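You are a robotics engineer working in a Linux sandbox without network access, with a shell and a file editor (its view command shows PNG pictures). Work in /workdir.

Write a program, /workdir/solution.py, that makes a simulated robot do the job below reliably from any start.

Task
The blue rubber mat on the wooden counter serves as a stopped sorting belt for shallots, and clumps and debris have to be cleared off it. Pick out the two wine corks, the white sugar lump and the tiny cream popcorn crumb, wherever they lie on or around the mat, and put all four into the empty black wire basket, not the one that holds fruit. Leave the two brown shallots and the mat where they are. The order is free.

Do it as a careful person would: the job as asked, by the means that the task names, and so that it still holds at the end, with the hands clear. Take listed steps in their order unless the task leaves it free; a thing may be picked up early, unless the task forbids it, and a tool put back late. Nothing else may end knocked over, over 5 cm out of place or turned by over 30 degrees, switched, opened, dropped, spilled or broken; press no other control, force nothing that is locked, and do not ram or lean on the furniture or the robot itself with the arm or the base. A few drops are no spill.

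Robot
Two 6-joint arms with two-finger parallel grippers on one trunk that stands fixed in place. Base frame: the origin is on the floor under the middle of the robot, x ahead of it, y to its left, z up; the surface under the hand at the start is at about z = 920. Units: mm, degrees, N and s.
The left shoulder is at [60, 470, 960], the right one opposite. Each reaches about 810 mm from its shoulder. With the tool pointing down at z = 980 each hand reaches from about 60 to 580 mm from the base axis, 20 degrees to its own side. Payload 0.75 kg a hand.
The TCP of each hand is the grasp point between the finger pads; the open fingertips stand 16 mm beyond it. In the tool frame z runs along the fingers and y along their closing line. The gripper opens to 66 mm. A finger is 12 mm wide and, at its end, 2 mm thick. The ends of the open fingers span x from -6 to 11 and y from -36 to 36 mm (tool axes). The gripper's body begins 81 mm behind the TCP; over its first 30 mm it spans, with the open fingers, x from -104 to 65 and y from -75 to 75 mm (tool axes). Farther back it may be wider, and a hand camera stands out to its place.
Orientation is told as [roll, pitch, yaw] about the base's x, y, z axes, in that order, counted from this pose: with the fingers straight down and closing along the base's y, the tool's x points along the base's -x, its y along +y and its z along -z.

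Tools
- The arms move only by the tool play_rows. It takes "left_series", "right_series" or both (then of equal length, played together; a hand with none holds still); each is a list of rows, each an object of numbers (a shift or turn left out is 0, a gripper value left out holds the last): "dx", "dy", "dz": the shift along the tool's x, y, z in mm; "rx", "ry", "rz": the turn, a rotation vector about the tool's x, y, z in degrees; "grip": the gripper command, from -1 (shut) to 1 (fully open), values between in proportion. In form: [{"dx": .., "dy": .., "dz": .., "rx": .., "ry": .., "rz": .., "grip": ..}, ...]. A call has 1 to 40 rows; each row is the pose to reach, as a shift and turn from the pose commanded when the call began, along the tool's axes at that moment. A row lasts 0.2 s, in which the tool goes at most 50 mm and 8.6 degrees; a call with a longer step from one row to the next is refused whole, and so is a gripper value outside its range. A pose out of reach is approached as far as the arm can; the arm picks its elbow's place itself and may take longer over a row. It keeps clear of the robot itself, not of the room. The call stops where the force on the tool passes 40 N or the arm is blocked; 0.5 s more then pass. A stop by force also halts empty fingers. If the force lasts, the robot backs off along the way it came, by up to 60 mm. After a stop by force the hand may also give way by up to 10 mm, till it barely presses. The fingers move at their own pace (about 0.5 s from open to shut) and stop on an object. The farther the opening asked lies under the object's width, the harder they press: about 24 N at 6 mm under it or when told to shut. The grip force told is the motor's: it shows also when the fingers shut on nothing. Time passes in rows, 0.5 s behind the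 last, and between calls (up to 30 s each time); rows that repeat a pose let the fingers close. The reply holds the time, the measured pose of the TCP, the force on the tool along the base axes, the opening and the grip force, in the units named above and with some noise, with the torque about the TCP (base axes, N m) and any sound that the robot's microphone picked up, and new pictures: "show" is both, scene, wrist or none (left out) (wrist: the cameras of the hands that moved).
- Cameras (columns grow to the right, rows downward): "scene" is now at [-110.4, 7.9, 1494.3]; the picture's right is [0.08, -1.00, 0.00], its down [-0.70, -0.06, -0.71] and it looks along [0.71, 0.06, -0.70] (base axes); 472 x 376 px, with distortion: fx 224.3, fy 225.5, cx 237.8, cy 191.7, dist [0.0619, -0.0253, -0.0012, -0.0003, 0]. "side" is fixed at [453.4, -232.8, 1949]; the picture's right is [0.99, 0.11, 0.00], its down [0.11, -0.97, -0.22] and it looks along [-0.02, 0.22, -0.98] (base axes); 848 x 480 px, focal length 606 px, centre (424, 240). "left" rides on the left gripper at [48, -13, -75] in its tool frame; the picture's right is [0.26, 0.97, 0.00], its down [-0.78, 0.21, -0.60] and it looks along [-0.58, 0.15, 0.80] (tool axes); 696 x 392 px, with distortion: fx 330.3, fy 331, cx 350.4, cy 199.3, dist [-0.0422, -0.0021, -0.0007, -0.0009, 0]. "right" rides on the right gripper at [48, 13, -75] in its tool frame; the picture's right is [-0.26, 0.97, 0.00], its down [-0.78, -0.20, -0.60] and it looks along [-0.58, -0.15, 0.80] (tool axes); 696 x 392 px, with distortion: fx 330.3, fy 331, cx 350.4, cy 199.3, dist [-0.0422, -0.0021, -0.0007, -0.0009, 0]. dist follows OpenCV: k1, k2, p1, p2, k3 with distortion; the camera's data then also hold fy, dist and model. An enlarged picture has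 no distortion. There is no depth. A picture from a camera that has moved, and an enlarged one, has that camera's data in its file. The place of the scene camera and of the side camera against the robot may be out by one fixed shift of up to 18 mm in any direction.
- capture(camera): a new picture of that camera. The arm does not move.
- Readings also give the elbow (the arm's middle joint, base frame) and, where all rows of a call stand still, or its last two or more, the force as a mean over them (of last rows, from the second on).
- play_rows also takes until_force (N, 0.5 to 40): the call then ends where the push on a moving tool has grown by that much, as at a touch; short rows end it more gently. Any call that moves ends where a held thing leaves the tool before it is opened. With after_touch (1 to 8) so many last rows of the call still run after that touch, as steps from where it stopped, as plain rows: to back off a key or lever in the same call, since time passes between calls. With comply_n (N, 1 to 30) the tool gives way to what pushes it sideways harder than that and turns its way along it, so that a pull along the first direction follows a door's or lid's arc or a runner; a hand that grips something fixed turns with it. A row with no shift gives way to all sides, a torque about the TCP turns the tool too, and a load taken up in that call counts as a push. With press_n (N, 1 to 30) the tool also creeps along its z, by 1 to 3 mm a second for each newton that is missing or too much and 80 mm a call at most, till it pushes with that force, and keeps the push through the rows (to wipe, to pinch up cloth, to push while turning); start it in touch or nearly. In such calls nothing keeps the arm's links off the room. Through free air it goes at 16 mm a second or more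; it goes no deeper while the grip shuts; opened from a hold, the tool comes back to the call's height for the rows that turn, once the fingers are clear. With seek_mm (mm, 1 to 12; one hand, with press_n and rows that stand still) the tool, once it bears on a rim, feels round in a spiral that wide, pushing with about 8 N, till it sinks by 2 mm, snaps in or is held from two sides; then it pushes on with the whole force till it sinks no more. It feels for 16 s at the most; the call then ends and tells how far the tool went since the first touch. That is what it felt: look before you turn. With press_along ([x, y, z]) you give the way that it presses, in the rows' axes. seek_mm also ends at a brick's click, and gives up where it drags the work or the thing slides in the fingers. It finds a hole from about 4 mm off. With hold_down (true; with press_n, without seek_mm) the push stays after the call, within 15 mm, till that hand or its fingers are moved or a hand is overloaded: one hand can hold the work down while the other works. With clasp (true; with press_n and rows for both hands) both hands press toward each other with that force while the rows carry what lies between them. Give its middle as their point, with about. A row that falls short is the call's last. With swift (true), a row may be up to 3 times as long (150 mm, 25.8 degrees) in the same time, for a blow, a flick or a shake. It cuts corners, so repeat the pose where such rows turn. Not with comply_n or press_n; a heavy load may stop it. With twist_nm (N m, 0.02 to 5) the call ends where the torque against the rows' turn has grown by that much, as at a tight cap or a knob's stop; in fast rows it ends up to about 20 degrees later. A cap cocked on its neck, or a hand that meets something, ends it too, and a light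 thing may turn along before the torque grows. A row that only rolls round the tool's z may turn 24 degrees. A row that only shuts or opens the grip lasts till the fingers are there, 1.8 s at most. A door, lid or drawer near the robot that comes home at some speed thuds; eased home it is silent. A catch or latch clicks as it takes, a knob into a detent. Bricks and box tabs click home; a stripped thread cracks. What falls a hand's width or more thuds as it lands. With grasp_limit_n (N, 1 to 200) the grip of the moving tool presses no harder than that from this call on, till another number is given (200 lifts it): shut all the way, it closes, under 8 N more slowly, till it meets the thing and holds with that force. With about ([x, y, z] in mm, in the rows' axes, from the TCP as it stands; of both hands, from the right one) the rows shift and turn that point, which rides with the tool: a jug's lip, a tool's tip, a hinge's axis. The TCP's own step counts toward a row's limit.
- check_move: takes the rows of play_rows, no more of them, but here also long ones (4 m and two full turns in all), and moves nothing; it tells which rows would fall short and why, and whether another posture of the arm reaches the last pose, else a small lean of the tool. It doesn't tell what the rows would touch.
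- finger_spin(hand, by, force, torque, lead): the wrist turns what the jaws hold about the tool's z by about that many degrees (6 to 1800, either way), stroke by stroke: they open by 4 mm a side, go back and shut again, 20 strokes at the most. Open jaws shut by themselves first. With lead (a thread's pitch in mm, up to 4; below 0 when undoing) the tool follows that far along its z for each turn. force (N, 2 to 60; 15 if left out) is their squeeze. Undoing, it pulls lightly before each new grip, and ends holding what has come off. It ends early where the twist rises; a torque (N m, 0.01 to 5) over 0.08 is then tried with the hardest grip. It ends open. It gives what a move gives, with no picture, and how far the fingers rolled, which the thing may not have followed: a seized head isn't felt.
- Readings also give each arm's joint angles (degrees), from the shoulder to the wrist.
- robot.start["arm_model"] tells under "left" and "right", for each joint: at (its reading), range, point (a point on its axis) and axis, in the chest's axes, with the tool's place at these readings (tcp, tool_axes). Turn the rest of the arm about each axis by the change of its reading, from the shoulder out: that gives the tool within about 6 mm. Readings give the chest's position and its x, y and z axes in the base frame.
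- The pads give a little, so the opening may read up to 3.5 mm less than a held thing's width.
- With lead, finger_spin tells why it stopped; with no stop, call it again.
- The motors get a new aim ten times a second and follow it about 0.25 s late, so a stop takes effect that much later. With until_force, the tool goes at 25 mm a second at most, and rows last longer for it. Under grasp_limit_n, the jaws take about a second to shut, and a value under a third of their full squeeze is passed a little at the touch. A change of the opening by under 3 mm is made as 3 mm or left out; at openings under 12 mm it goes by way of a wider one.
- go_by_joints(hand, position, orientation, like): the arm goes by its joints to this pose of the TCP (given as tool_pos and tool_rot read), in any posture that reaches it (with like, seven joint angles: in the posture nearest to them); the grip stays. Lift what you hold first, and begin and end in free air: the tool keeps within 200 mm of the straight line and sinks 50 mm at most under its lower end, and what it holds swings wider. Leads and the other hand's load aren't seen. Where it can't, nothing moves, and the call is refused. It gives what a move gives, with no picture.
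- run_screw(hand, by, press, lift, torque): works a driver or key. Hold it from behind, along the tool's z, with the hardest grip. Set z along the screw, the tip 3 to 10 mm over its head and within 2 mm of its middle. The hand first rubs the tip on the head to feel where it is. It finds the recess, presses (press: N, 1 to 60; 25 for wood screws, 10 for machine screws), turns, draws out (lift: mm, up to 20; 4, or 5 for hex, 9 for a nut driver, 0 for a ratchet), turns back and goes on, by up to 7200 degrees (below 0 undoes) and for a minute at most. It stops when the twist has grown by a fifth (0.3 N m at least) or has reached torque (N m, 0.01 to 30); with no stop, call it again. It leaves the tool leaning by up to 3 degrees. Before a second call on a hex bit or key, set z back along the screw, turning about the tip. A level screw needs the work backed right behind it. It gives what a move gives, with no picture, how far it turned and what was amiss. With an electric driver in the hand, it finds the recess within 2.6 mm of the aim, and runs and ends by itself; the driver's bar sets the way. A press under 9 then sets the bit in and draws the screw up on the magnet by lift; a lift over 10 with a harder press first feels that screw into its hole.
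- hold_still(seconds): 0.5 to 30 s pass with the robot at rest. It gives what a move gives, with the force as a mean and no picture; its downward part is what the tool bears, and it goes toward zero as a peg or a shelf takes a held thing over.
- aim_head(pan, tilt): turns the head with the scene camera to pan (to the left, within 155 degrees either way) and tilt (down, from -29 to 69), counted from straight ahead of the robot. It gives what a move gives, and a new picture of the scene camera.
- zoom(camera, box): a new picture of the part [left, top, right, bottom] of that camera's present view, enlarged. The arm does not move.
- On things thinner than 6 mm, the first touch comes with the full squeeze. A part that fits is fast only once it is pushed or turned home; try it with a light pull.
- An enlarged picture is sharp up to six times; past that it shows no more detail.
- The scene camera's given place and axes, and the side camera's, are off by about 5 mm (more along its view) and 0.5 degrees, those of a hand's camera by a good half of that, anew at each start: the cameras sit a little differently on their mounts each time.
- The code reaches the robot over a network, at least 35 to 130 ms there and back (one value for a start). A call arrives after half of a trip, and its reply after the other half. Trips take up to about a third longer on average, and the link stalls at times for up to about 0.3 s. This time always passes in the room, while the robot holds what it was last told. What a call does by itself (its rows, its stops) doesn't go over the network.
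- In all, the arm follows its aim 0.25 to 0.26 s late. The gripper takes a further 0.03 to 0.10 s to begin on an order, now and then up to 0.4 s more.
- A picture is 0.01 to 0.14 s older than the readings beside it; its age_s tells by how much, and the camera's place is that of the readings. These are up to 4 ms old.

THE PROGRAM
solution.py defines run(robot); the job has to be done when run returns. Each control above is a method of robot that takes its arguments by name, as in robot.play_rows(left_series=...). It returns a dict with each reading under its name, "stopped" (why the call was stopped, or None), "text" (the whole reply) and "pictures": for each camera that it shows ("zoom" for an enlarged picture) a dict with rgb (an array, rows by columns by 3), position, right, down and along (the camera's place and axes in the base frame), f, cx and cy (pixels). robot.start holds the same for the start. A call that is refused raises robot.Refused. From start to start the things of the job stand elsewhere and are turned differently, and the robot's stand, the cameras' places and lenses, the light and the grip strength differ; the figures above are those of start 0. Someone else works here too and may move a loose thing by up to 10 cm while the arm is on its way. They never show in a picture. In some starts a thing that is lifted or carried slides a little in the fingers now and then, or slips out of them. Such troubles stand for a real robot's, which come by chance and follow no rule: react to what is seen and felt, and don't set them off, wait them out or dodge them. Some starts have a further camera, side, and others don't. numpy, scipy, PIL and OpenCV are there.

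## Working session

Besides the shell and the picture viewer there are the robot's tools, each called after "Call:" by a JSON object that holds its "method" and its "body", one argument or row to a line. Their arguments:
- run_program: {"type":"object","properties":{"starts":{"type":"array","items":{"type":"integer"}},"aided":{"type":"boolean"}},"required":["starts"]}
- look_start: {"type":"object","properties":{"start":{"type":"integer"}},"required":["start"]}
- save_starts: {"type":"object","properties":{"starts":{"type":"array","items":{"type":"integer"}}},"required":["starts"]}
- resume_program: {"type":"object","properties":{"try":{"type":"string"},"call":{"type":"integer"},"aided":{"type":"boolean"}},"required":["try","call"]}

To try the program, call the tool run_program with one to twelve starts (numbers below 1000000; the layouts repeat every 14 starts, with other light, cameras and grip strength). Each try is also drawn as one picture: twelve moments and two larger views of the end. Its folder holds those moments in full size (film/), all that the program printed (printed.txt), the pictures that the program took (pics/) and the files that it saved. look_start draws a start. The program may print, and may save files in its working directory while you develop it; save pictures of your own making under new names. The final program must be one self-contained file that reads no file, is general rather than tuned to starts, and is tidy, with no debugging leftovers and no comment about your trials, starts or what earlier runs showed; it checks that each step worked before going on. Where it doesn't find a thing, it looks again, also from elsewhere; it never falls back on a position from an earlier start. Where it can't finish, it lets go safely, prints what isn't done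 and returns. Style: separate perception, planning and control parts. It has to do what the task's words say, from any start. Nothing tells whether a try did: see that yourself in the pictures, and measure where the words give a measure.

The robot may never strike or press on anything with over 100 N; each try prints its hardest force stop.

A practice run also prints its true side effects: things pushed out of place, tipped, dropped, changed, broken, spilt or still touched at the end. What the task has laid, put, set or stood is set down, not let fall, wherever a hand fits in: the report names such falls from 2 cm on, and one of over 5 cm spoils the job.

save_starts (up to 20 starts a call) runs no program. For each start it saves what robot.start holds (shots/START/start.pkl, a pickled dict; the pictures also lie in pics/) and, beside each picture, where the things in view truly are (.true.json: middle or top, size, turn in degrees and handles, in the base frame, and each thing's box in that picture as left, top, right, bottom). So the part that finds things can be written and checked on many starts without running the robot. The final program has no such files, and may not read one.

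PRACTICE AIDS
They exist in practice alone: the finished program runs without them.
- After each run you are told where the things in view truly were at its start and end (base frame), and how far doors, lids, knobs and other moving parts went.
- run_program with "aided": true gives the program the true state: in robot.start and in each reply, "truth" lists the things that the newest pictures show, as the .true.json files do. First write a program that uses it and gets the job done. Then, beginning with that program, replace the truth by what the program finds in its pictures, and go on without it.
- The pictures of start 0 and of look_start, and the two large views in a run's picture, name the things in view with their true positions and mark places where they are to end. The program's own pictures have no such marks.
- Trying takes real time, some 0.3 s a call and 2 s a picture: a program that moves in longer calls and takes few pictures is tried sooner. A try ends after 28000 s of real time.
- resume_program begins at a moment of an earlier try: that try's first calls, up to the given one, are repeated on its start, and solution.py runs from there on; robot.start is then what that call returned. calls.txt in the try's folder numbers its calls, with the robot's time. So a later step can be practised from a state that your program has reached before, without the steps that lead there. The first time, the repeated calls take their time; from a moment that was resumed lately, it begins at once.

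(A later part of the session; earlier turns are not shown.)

Call:
{"method": "run_program", "body": {
  "starts": [31,32,34,35,38,39,40,41,42,44,47,50]
}}

```text
start 31: the program ran to its end; ended at 439 s after 244 calls; force stops 0; side effects: none; picture: runs/010_start31/film.png
truly, at the start (base frame, mm): wine cork middle [592.0, 56.0, 944.0], turned -19.0 degrees; mesh basket middle [600.0, -108.0, 973.0], turned -178.0 degrees; wine cork middle [541.0, 195.0, 944.0], turned -65.0 degrees; popcorn crumb middle [487.0, 204.0, 928.0], turned 158.0 degrees; sugar lump middle [534.0, 80.0, 929.0], turned -13.0 degrees; shallot middle [500.0, 277.0, 937.0], turned -90.0 degrees; apple middle [640.0, -426.0, 956.0], turned -95.0 degrees; drying mat middle [579.0, 175.0, 921.0], turned -90.0 degrees; fruit basket middle [689.0, -435.0, 988.0], turned -90.0 degrees; apple middle [681.0, -491.0, 957.0], turned -87.0 degrees
truly, at the end (base frame, mm): wine cork middle [588.0, -137.0, 945.0], turned -51.0 degrees; mesh basket middle [599.0, -107.0, 973.0], turned -178.0 degrees; wine cork middle [576.0, -77.0, 945.0], turned -74.0 degrees; popcorn crumb middle [600.0, -77.0, 929.0], turned 136.0 degrees; sugar lump middle [624.0, -116.0, 930.0], turned -61.0 degrees; shallot middle [500.0, 277.0, 937.0], turned -90.0 degrees; apple middle [640.0, -426.0, 956.0], turned -95.0 degrees
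truly, parts that move: peninsula cabinet top drawer slides from 0 (shut) to 434 (open) mm: 0 at the start, 0 to 0 on the way, 0 at the end
[245] Done: both corks, the sugar lump and the popcorn crumb are in the basket.
cpu 34 s, robot time 439 s, calls 245

start 32: the program ran to its end; ended at 302 s after 158 calls; force stops 0; side effects: none; picture: runs/010_start32/film.png
truly, at the start (base frame, mm): wine cork middle [422.0, 86.0, 944.0], turned -72.0 degrees; mesh basket middle [403.0, -115.0, 973.0], turned 173.0 degrees; wine cork middle [464.0, 128.0, 944.0], turned 57.0 degrees; popcorn crumb middle [382.0, 150.0, 928.0], turned 87.0 degrees; sugar lump middle [381.0, 218.0, 929.0], turned -152.0 degrees; apple middle [492.0, -426.0, 956.0], turned -95.0 degrees; fruit basket middle [541.0, -435.0, 988.0], turned -90.0 degrees; apple middle [533.0, -491.0, 957.0], turned -87.0 degrees; shallot middle [352.0, 277.0, 937.0], turned -90.0 degrees; apple middle [550.0, -384.0, 959.0], turned -72.0 degrees; drying mat middle [431.0, 175.0, 921.0], turned -90.0 degrees; orange middle [595.0, -443.0, 961.0], turned -91.0 degrees; shallot middle [555.0, 281.0, 936.0], turned -90.0 degrees
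truly, at the end (base frame, mm): wine cork middle [391.0, -143.0, 945.0], turned -95.0 degrees; mesh basket middle [403.0, -115.0, 973.0], turned 173.0 degrees; wine cork middle [414.0, -97.0, 945.0], turned 59.0 degrees; popcorn crumb middle [377.0, -81.0, 929.0], turned -17.0 degrees; sugar lump middle [429.0, -125.0, 930.0], turned -142.0 degrees; apple middle [492.0, -426.0, 956.0], turned -95.0 degrees; shallot middle [352.0, 277.0, 937.0], turned -90.0 degrees; fruit basket middle [541.0, -435.0, 988.0], turned -90.0 degrees; apple middle [533.0, -491.0, 957.0], turned -87.0 degrees; apple middle [550.0, -384.0, 959.0], turned -72.0 degrees; orange middle [595.0, -443.0, 961.0], turned -91.0 degrees; shallot middle [556.0, 281.0, 936.0], turned -90.0 degrees; drying mat middle [431.0, 175.0, 921.0], turned -90.0 degrees
truly, parts that move: peninsula cabinet top drawer slides from 0 (shut) to 434 (open) mm: 0 at the start, 0 to 0 on the way, 0 at the end
[60] Setback: the left arm was stopped in row 18 (left hand): the held thing left the tool; the commanded pose is now the measured one.
[102] Setback: the cork is not where it was.
[159] Done: both corks, the sugar lump and the popcorn crumb are in the basket.
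cpu 28 s, robot time 301 s, calls 159

start 34: the program ran to its end; ended at 305 s after 168 calls; force stops 0; side effects: none; picture: runs/010_start34/film.png
truly, at the start (base frame, mm): wine cork middle [390.0, -14.0, 944.0], turned 160.0 degrees; mesh basket middle [559.0, -213.0, 973.0], turned 93.0 degrees; wine cork middle [630.0, 74.0, 944.0], turned -38.0 degrees; popcorn crumb middle [411.0, 39.0, 928.0], turned 79.0 degrees; sugar lump middle [434.0, -12.0, 929.0], turned -143.0 degrees; apple middle [593.0, -526.0, 956.0], turned -95.0 degrees; fruit basket middle [642.0, -535.0, 988.0], turned -90.0 degrees; shallot middle [453.0, 177.0, 937.0], turned -90.0 degrees; apple middle [651.0, -484.0, 959.0], turned -72.0 degrees; apple middle [634.0, -591.0, 957.0], turned -87.0 degrees
truly, at the end (base frame, mm): wine cork middle [541.0, -191.0, 945.0], turned 132.0 degrees; mesh basket middle [559.0, -213.0, 973.0], turned 93.0 degrees; wine cork middle [532.0, -226.0, 945.0], turned -47.0 degrees; popcorn crumb middle [565.0, -241.0, 929.0], turned 31.0 degrees; sugar lump middle [583.0, -203.0, 930.0], turned -144.0 degrees; apple middle [593.0, -526.0, 956.0], turned -95.0 degrees; shallot middle [453.0, 177.0, 937.0], turned -91.0 degrees; fruit basket middle [642.0, -535.0, 988.0], turned -90.0 degrees; apple middle [651.0, -484.0, 959.0], turned -72.0 degrees; apple middle [634.0, -591.0, 957.0], turned -87.0 degrees
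truly, parts that move: peninsula cabinet top drawer slides from 0 (shut) to 434 (open) mm: 0 at the start, 0 to 0 on the way, 0 at the end
[169] Done: both corks, the sugar lump and the popcorn crumb are in the basket.
cpu 27 s, robot time 304 s, calls 169

start 35: the program ran to its end; ended at 456 s after 257 calls; force stops 0; side effects: none; picture: runs/010_start35/film.png
truly, at the start (base frame, mm): wine cork middle [489.0, 131.0, 944.0], turned 27.0 degrees; mesh basket middle [509.0, -112.0, 973.0], turned 173.0 degrees; wine cork middle [542.0, 151.0, 944.0], turned -77.0 degrees; popcorn crumb middle [360.0, 220.0, 928.0], turned -164.0 degrees; sugar lump middle [433.0, 208.0, 929.0], turned 87.0 degrees; shallot middle [383.0, 277.0, 937.0], turned -90.0 degrees; apple middle [523.0, -426.0, 956.0], turned -95.0 degrees; fruit basket middle [572.0, -435.0, 988.0], turned -90.0 degrees; apple middle [564.0, -491.0, 957.0], turned -87.0 degrees; drying mat middle [462.0, 175.0, 921.0], turned -90.0 degrees; apple middle [581.0, -384.0, 959.0], turned -72.0 degrees; orange middle [626.0, -443.0, 961.0], turned -91.0 degrees; shallot middle [586.0, 281.0, 936.0], turned -90.0 degrees
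truly, at the end (base frame, mm): wine cork middle [484.0, -95.0, 945.0], turned -14.0 degrees; mesh basket middle [509.0, -112.0, 973.0], turned 172.0 degrees; wine cork middle [553.0, -113.0, 945.0], turned -141.0 degrees; popcorn crumb middle [524.0, -96.0, 929.0], turned -153.0 degrees; sugar lump middle [518.0, -134.0, 930.0], turned 40.0 degrees; shallot middle [384.0, 277.0, 937.0], turned -90.0 degrees; apple middle [523.0, -426.0, 956.0], turned -95.0 degrees; fruit basket middle [572.0, -435.0, 988.0], turned -90.0 degrees; apple middle [564.0, -491.0, 957.0], turned -87.0 degrees; apple middle [581.0, -384.0, 959.0], turned -72.0 degrees; orange middle [626.0, -443.0, 961.0], turned -91.0 degrees; drying mat middle [462.0, 175.0, 921.0], turned -90.0 degrees; shallot middle [587.0, 281.0, 936.0], turned -90.0 degrees
truly, parts that move: peninsula cabinet top drawer slides from 0 (shut) to 434 (open) mm: 0 at the start, 0 to 0 on the way, 0 at the end
[59] Setback: the fingers shut to 0 mm at the sugar lump.
[258] Done: both corks, the sugar lump and the popcorn crumb are in the basket.
cpu 35 s, robot time 455 s, calls 258

start 38: the program ran to its end; ended at 373 s after 207 calls; force stops 0; side effects: none; picture: runs/010_start38/film.png
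truly, at the start (base frame, mm): wine cork middle [437.0, 69.0, 944.0], turned 123.0 degrees; mesh basket middle [516.0, -180.0, 973.0], turned -90.0 degrees; wine cork middle [575.0, 10.0, 944.0], turned 83.0 degrees; popcorn crumb middle [401.0, 77.0, 928.0], turned 131.0 degrees; sugar lump middle [491.0, 171.0, 929.0], turned 170.0 degrees; apple middle [517.0, -476.0, 956.0], turned -95.0 degrees; fruit basket middle [566.0, -485.0, 988.0], turned -90.0 degrees; apple middle [558.0, -541.0, 957.0], turned -87.0 degrees; shallot middle [377.0, 227.0, 937.0], turned -90.0 degrees; apple middle [575.0, -434.0, 959.0], turned -72.0 degrees; orange middle [620.0, -493.0, 961.0], turned -91.0 degrees; shallot middle [580.0, 231.0, 936.0], turned -90.0 degrees; drying mat middle [456.0, 125.0, 921.0], turned -90.0 degrees
truly, at the end (base frame, mm): wine cork middle [483.0, -198.0, 945.0], turned 52.0 degrees; mesh basket middle [516.0, -180.0, 973.0], turned -90.0 degrees; wine cork middle [533.0, -201.0, 945.0], turned 43.0 degrees; popcorn crumb middle [546.0, -163.0, 929.0], turned 123.0 degrees; sugar lump middle [509.0, -155.0, 930.0], turned 123.0 degrees; apple middle [517.0, -476.0, 956.0], turned -95.0 degrees; shallot middle [377.0, 227.0, 937.0], turned -90.0 degrees; fruit basket middle [566.0, -485.0, 988.0], turned -90.0 degrees; apple middle [558.0, -541.0, 957.0], turned -87.0 degrees; apple middle [575.0, -434.0, 959.0], turned -72.0 degrees; orange middle [620.0, -493.0, 961.0], turned -91.0 degrees
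truly, parts that move: peninsula cabinet top drawer slides from 0 (shut) to 434 (open) mm: 0 at the start, 0 to 0 on the way, 0 at the end
[106] Setback: the fingers shut to 0 mm at the sugar lump.
[208] Done: both corks, the sugar lump and the popcorn crumb are in the basket.
cpu 31 s, robot time 373 s, calls 208

start 39: the program ran to its end; ended at 338 s after 197 calls; force stops 0; side effects: none; picture: runs/010_start39/film.png
truly, at the start (base frame, mm): wine cork middle [298.0, 46.0, 944.0], turned -126.0 degrees; mesh basket middle [520.0, -130.0, 973.0], turned -90.0 degrees; wine cork middle [413.0, 137.0, 944.0], turned -174.0 degrees; sugar lump middle [359.0, 136.0, 929.0], turned 100.0 degrees; apple middle [521.0, -426.0, 956.0], turned -95.0 degrees; shallot middle [381.0, 277.0, 937.0], turned -90.0 degrees; fruit basket middle [570.0, -435.0, 988.0], turned -90.0 degrees; apple middle [562.0, -491.0, 957.0], turned -87.0 degrees; apple middle [579.0, -384.0, 959.0], turned -72.0 degrees; orange middle [624.0, -443.0, 961.0], turned -91.0 degrees; shallot middle [584.0, 281.0, 936.0], turned -90.0 degrees; drying mat middle [460.0, 175.0, 921.0], turned -90.0 degrees
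truly, at the end (base frame, mm): wine cork middle [502.0, -109.0, 945.0], turned -153.0 degrees; mesh basket middle [520.0, -130.0, 973.0], turned -90.0 degrees; wine cork middle [558.0, -136.0, 945.0], turned 166.0 degrees; sugar lump middle [533.0, -151.0, 930.0], turned 41.0 degrees; shallot middle [382.0, 278.0, 937.0], turned -90.0 degrees; apple middle [521.0, -426.0, 956.0], turned -95.0 degrees; fruit basket middle [570.0, -435.0, 988.0], turned -90.0 degrees; apple middle [562.0, -491.0, 957.0], turned -87.0 degrees; apple middle [579.0, -384.0, 959.0], turned -72.0 degrees; orange middle [624.0, -443.0, 961.0], turned -91.0 degrees; drying mat middle [460.0, 175.0, 921.0], turned -90.0 degrees; shallot middle [585.0, 282.0, 936.0], turned -90.0 degrees
truly, parts that move: peninsula cabinet top drawer slides from 0 (shut) to 434 (open) mm: 0 at the start, 0 to 0 on the way, 0 at the end
[198] Done: both corks, the sugar lump and the popcorn crumb are in the basket.
cpu 30 s, robot time 338 s, calls 198

start 40: the program ran to its end; ended at 385 s after 220 calls; force stops 0; side effects: none; picture: runs/010_start40/film.png
truly, at the start (base frame, mm): wine cork middle [364.0, 114.0, 944.0], turned -58.0 degrees; mesh basket middle [560.0, -111.0, 973.0], turned -90.0 degrees; wine cork middle [667.0, 181.0, 944.0], turned 138.0 degrees; popcorn crumb middle [389.0, 171.0, 928.0], turned 92.0 degrees; sugar lump middle [514.0, 97.0, 929.0], turned -42.0 degrees; shallot middle [421.0, 296.0, 937.0], turned -90.0 degrees; apple middle [561.0, -407.0, 956.0], turned -95.0 degrees; drying mat middle [500.0, 194.0, 921.0], turned -90.0 degrees; fruit basket middle [610.0, -416.0, 988.0], turned -90.0 degrees; apple middle [602.0, -472.0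, 957.0], turned -87.0 degrees; apple middle [619.0, -365.0, 959.0], turned -72.0 degrees; orange middle [664.0, -424.0, 961.0], turned -91.0 degrees; shallot middle [624.0, 300.0, 936.0], turned -90.0 degrees
truly, at the end (base frame, mm): wine cork middle [559.0, -144.0, 945.0], turned -104.0 degrees; mesh basket middle [560.0, -111.0, 973.0], turned -90.0 degrees; wine cork middle [518.0, -112.0, 945.0], turned 98.0 degrees; popcorn crumb middle [539.0, -89.0, 929.0], turned 74.0 degrees; sugar lump middle [585.0, -103.0, 930.0], turned -144.0 degrees; shallot middle [421.0, 296.0, 937.0], turned -90.0 degrees; apple middle [561.0, -407.0, 956.0], turned -95.0 degrees; fruit basket middle [610.0, -416.0, 988.0], turned -90.0 degrees; apple middle [602.0, -472.0, 957.0], turned -87.0 degrees; apple middle [619.0, -365.0, 959.0], turned -72.0 degrees; drying mat middle [500.0, 194.0, 921.0], turned -90.0 degrees
[221] Done: both corks, the sugar lump and the popcorn crumb are in the basket.
cpu 35 s, robot time 385 s, calls 221

start 41: the program ran to its end; ended at 412 s after 232 calls; force stops 0; side effects: none; picture: runs/010_start41/film.png
truly, at the start (base frame, mm): wine cork middle [406.0, 230.0, 944.0], turned 94.0 degrees; mesh basket middle [534.0, -59.0, 973.0], turned -179.0 degrees; wine cork middle [562.0, 316.0, 944.0], turned 111.0 degrees; popcorn crumb middle [512.0, 299.0, 928.0], turned 108.0 degrees; sugar lump middle [551.0, 132.0, 929.0], turned -115.0 degrees; shallot middle [471.0, 331.0, 937.0], turned -90.0 degrees; apple middle [611.0, -372.0, 956.0], turned -95.0 degrees; drying mat middle [550.0, 229.0, 921.0], turned -90.0 degrees; apple middle [652.0, -437.0, 957.0], turned -87.0 degrees; fruit basket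 middle [660.0, -381.0, 988.0], turned -90.0 degrees; apple middle [669.0, -330.0, 959.0], turned -72.0 degrees
truly, at the end (base frame, mm): wine cork middle [523.0, -98.0, 945.0], turned 106.0 degrees; mesh basket middle [534.0, -59.0, 973.0], turned -179.0 degrees; wine cork middle [494.0, -47.0, 935.0], turned 159.0 degrees; sugar lump middle [558.0, -57.0, 930.0], turned -124.0 degrees; shallot middle [471.0, 331.0, 937.0], turned -90.0 degrees; apple middle [611.0, -372.0, 956.0], turned -95.0 degrees; apple middle [652.0, -437.0, 957.0], turned -87.0 degrees; drying mat middle [550.0, 229.0, 921.0], turned -90.0 degrees; fruit basket middle [660.0, -381.0, 988.0], turned -90.0 degrees
truly, parts that move: peninsula cabinet top drawer slides from 0 (shut) to 434 (open) mm: 0 at the start, 0 to 0 on the way, 0 at the end
[200] Setback: the right arm was stopped in row 9 (right hand): the held thing left the tool; the commanded pose is now the measured one.
[233] Done: both corks, the sugar lump and the popcorn crumb are in the basket.
cpu 39 s, robot time 412 s, calls 233

start 42: the program ran to its end; ended at 333 s after 191 calls; force stops 0; side effects: none; picture: runs/010_start42/film.png
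truly, at the start (base frame, mm): wine cork middle [330.0, 129.0, 944.0], turned -112.0 degrees; mesh basket middle [508.0, -125.0, 973.0], turned 87.0 degrees; wine cork middle [569.0, 147.0, 944.0], turned -166.0 degrees; popcorn crumb middle [367.0, 99.0, 928.0], turned 31.0 degrees; sugar lump middle [385.0, 190.0, 929.0], turned 48.0 degrees; apple middle [481.0, -426.0, 956.0], turned -95.0 degrees; shallot middle [341.0, 277.0, 937.0], turned -90.0 degrees; fruit basket middle [530.0, -435.0, 988.0], turned -90.0 degrees; apple middle [522.0, -491.0, 957.0], turned -87.0 degrees; drying mat middle [420.0, 175.0, 921.0], turned -90.0 degrees; apple middle [539.0, -384.0, 959.0], turned -72.0 degrees; orange middle [584.0, -443.0, 961.0], turned -91.0 degrees; shallot middle [544.0, 281.0, 936.0], turned -90.0 degrees
truly, at the end (base frame, mm): wine cork middle [480.0, -151.0, 945.0], turned -174.0 degrees; mesh basket middle [509.0, -126.0, 973.0], turned 87.0 degrees; wine cork middle [526.0, -149.0, 945.0], turned 137.0 degrees; popcorn crumb middle [533.0, -109.0, 929.0], turned -20.0 degrees; sugar lump middle [495.0, -107.0, 930.0], turned 36.0 degrees; apple middle [481.0, -426.0, 956.0], turned -95.0 degrees; shallot middle [341.0, 277.0, 937.0], turned -90.0 degrees; fruit basket middle [530.0, -435.0, 988.0], turned -90.0 degrees; apple middle [522.0, -491.0, 957.0], turned -87.0 degrees; apple middle [539.0, -384.0, 959.0], turned -72.0 degrees; orange middle [584.0, -443.0, 961.0], turned -91.0 degrees; shallot middle [544.0, 281.0, 936.0], turned -90.0 degrees; drying mat middle [420.0, 175.0, 921.0], turned -90.0 degrees
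truly, parts that move: peninsula cabinet top drawer slides from 0 (shut) to 434 (open) mm: 0 at the start, 0 to 0 on the way, 0 at the end
[192] Done: both corks, the sugar lump and the popcorn crumb are in the basket.
cpu 28 s, robot time 333 s, calls 192

start 44: the program ran to its end; ended at 390 s after 224 calls; force stops 2, the hardest at 40 N; side effects: none; picture: runs/010_start44/film.png
truly, at the start (base frame, mm): wine cork middle [462.0, 19.0, 944.0], turned -151.0 degrees; mesh basket middle [695.0, -166.0, 973.0], turned -93.0 degrees; wine cork middle [568.0, 128.0, 944.0], turned 25.0 degrees; popcorn crumb middle [463.0, 173.0, 928.0], turned 152.0 degrees; sugar lump middle [666.0, 183.0, 929.0], turned 115.0 degrees; shallot middle [546.0, 227.0, 937.0], turned -90.0 degrees; apple middle [686.0, -476.0, 956.0], turned -95.0 degrees; drying mat middle [625.0, 125.0, 921.0], turned -90.0 degrees
truly, at the end (base frame, mm): wine cork middle [710.0, -197.0, 945.0], turned 176.0 degrees; mesh basket middle [695.0, -166.0, 973.0], turned -93.0 degrees; wine cork middle [698.0, -119.0, 947.0], turned 5.0 degrees; sugar lump middle [720.0, -171.0, 930.0], turned 104.0 degrees; shallot middle [546.0, 227.0, 937.0], turned -91.0 degrees
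truly, parts that move: peninsula cabinet top drawer slides from 0 (shut) to 434 (open) mm: 0 at the start, 0 to 0 on the way, 0 at the end
[225] Done: both corks, the sugar lump and the popcorn crumb are in the basket.
cpu 34 s, robot time 390 s, calls 225

start 47: the program ran to its end; ended at 434 s after 237 calls; force stops 0; side effects: none; picture: runs/010_start47/film.png
truly, at the start (base frame, mm): wine cork middle [485.0, 278.0, 944.0], turned -133.0 degrees; mesh basket middle [602.0, -30.0, 973.0], turned -90.0 degrees; wine cork middle [618.0, 129.0, 944.0], turned -7.0 degrees; popcorn crumb middle [573.0, 224.0, 928.0], turned -141.0 degrees; sugar lump middle [574.0, 134.0, 929.0], turned -104.0 degrees; shallot middle [463.0, 377.0, 937.0], turned -90.0 degrees; drying mat middle [542.0, 275.0, 921.0], turned -90.0 degrees; apple middle [603.0, -326.0, 956.0], turned -95.0 degrees; apple middle [644.0, -391.0, 957.0], turned -87.0 degrees; fruit basket middle [652.0, -335.0, 988.0], turned -90.0 degrees
truly, at the end (base frame, mm): wine cork middle [620.0, -63.0, 945.0], turned 162.0 degrees; mesh basket middle [602.0, -30.0, 973.0], turned -90.0 degrees; wine cork middle [622.0, 0.0, 945.0], turned 7.0 degrees; popcorn crumb middle [599.0, -4.0, 929.0], turned -133.0 degrees; sugar lump middle [621.0, -33.0, 930.0], turned -159.0 degrees; shallot middle [463.0, 377.0, 937.0], turned -90.0 degrees; drying mat middle [542.0, 275.0, 921.0], turned -90.0 degrees; apple middle [603.0, -326.0, 956.0], turned -95.0 degrees; apple middle [644.0, -391.0, 957.0], turned -87.0 degrees
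truly, parts that move: peninsula cabinet top drawer slides from 0 (shut) to 434 (open) mm: 0 at the start, 0 to 0 on the way, 0 at the end
[238] Done: both corks, the sugar lump and the popcorn crumb are in the basket.
cpu 39 s, robot time 434 s, calls 238

start 50: the program ran to its end; ended at 395 s after 220 calls; force stops 0; side effects: none; picture: runs/010_start50/film.png
truly, at the start (base frame, mm): wine cork middle [428.0, 76.0, 944.0], turned -148.0 degrees; mesh basket middle [655.0, -80.0, 973.0], turned -90.0 degrees; wine cork middle [600.0, 210.0, 944.0], turned 41.0 degrees; popcorn crumb middle [496.0, 248.0, 928.0], turned -78.0 degrees; sugar lump middle [678.0, 117.0, 929.0], turned 11.0 degrees; shallot middle [516.0, 327.0, 937.0], turned -90.0 degrees; drying mat middle [595.0, 225.0, 921.0], turned -90.0 degrees; apple middle [656.0, -376.0, 956.0], turned -95.0 degrees; apple middle [697.0, -441.0, 957.0], turned -87.0 degrees; fruit basket middle [705.0, -385.0, 988.0], turned -90.0 degrees
truly, at the end (base frame, mm): wine cork middle [681.0, -92.0, 945.0], turned -178.0 degrees; mesh basket middle [655.0, -80.0, 973.0], turned -90.0 degrees; wine cork middle [640.0, -34.0, 945.0], turned 15.0 degrees; popcorn crumb middle [642.0, -73.0, 930.0], turned -33.0 degrees; sugar lump middle [660.0, -45.0, 930.0], turned -28.0 degrees; shallot middle [516.0, 327.0, 937.0], turned -90.0 degrees
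truly, parts that move: peninsula cabinet top drawer slides from 0 (shut) to 434 (open) mm: 0 at the start, 0 to 0 on the way, 0 at the end
[221] Done: both corks, the sugar lump and the popcorn crumb are in the basket.
cpu 36 s, robot time 394 s, calls 221
```

```bash
cd /workdir; ls; ls parts dev runs 2>/dev/null; wc -l parts/*; cat build.sh
```

```text
build.sh
dev
parts
pics
runs
shots
solution.py
start0
view
dev:
b2.py
bas.py
bowl.py
bowl2.py
bowlpics.pkl
cal0.pkl
cal9.pkl
chk.py
chk2.py
chk3.py
chk4.py
common.py
e1.py
ed.py
edge.py
final.py
fing.py
fr.py
fr2.py
fr3.py
geo.py
kin.py
land.py
lib0.py
model.py
model2.py
model3.py
moves.py
pics.py
r1.py
r2.py
t1.py
t2.py
t3.py
t4.py
t5.py
t6.py
t7.py
t8.py
t9.py
view
w1.py
w2.py
w3.py
wood.py

parts:
a_geometry.py
b_perception.py
c_planning.py
d_control.py
e_task.py
y_wood.py
z_dev.py

runs:
002_start0
003_start0
004_start0
004_start9
005_start0
006_start0
007_start2
007_start5
007_start8
007_start9
008_start20
008_start3
008_start7
009_start19
009_start22
009_start23
009_start29
010_start31
010_start32
010_start34
010_start35
010_start38
010_start39
010_start40
010_start41
010_start42
010_start44
010_start47
010_start50
  287 parts/a_geometry.py
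  602 parts/b_perception.py
  353 parts/c_planning.py
  143 parts/d_control.py
  319 parts/e_task.py
   51 parts/y_wood.py
  131 parts/z_dev.py
 1886 total
#!/bin/bash
# build.sh [dev [extra]|final]: final.py from the parts; solution.py = final.py (+ dev tail)
cd /workdir; cat parts/[a-e]_*.py > dev/final.py
if [ "$1" = dev ]; then cat dev/final.py parts/z_dev.py $2 > solution.py; elif [ "$1" = final ]; then cp dev/final.py solution.py; fi
```

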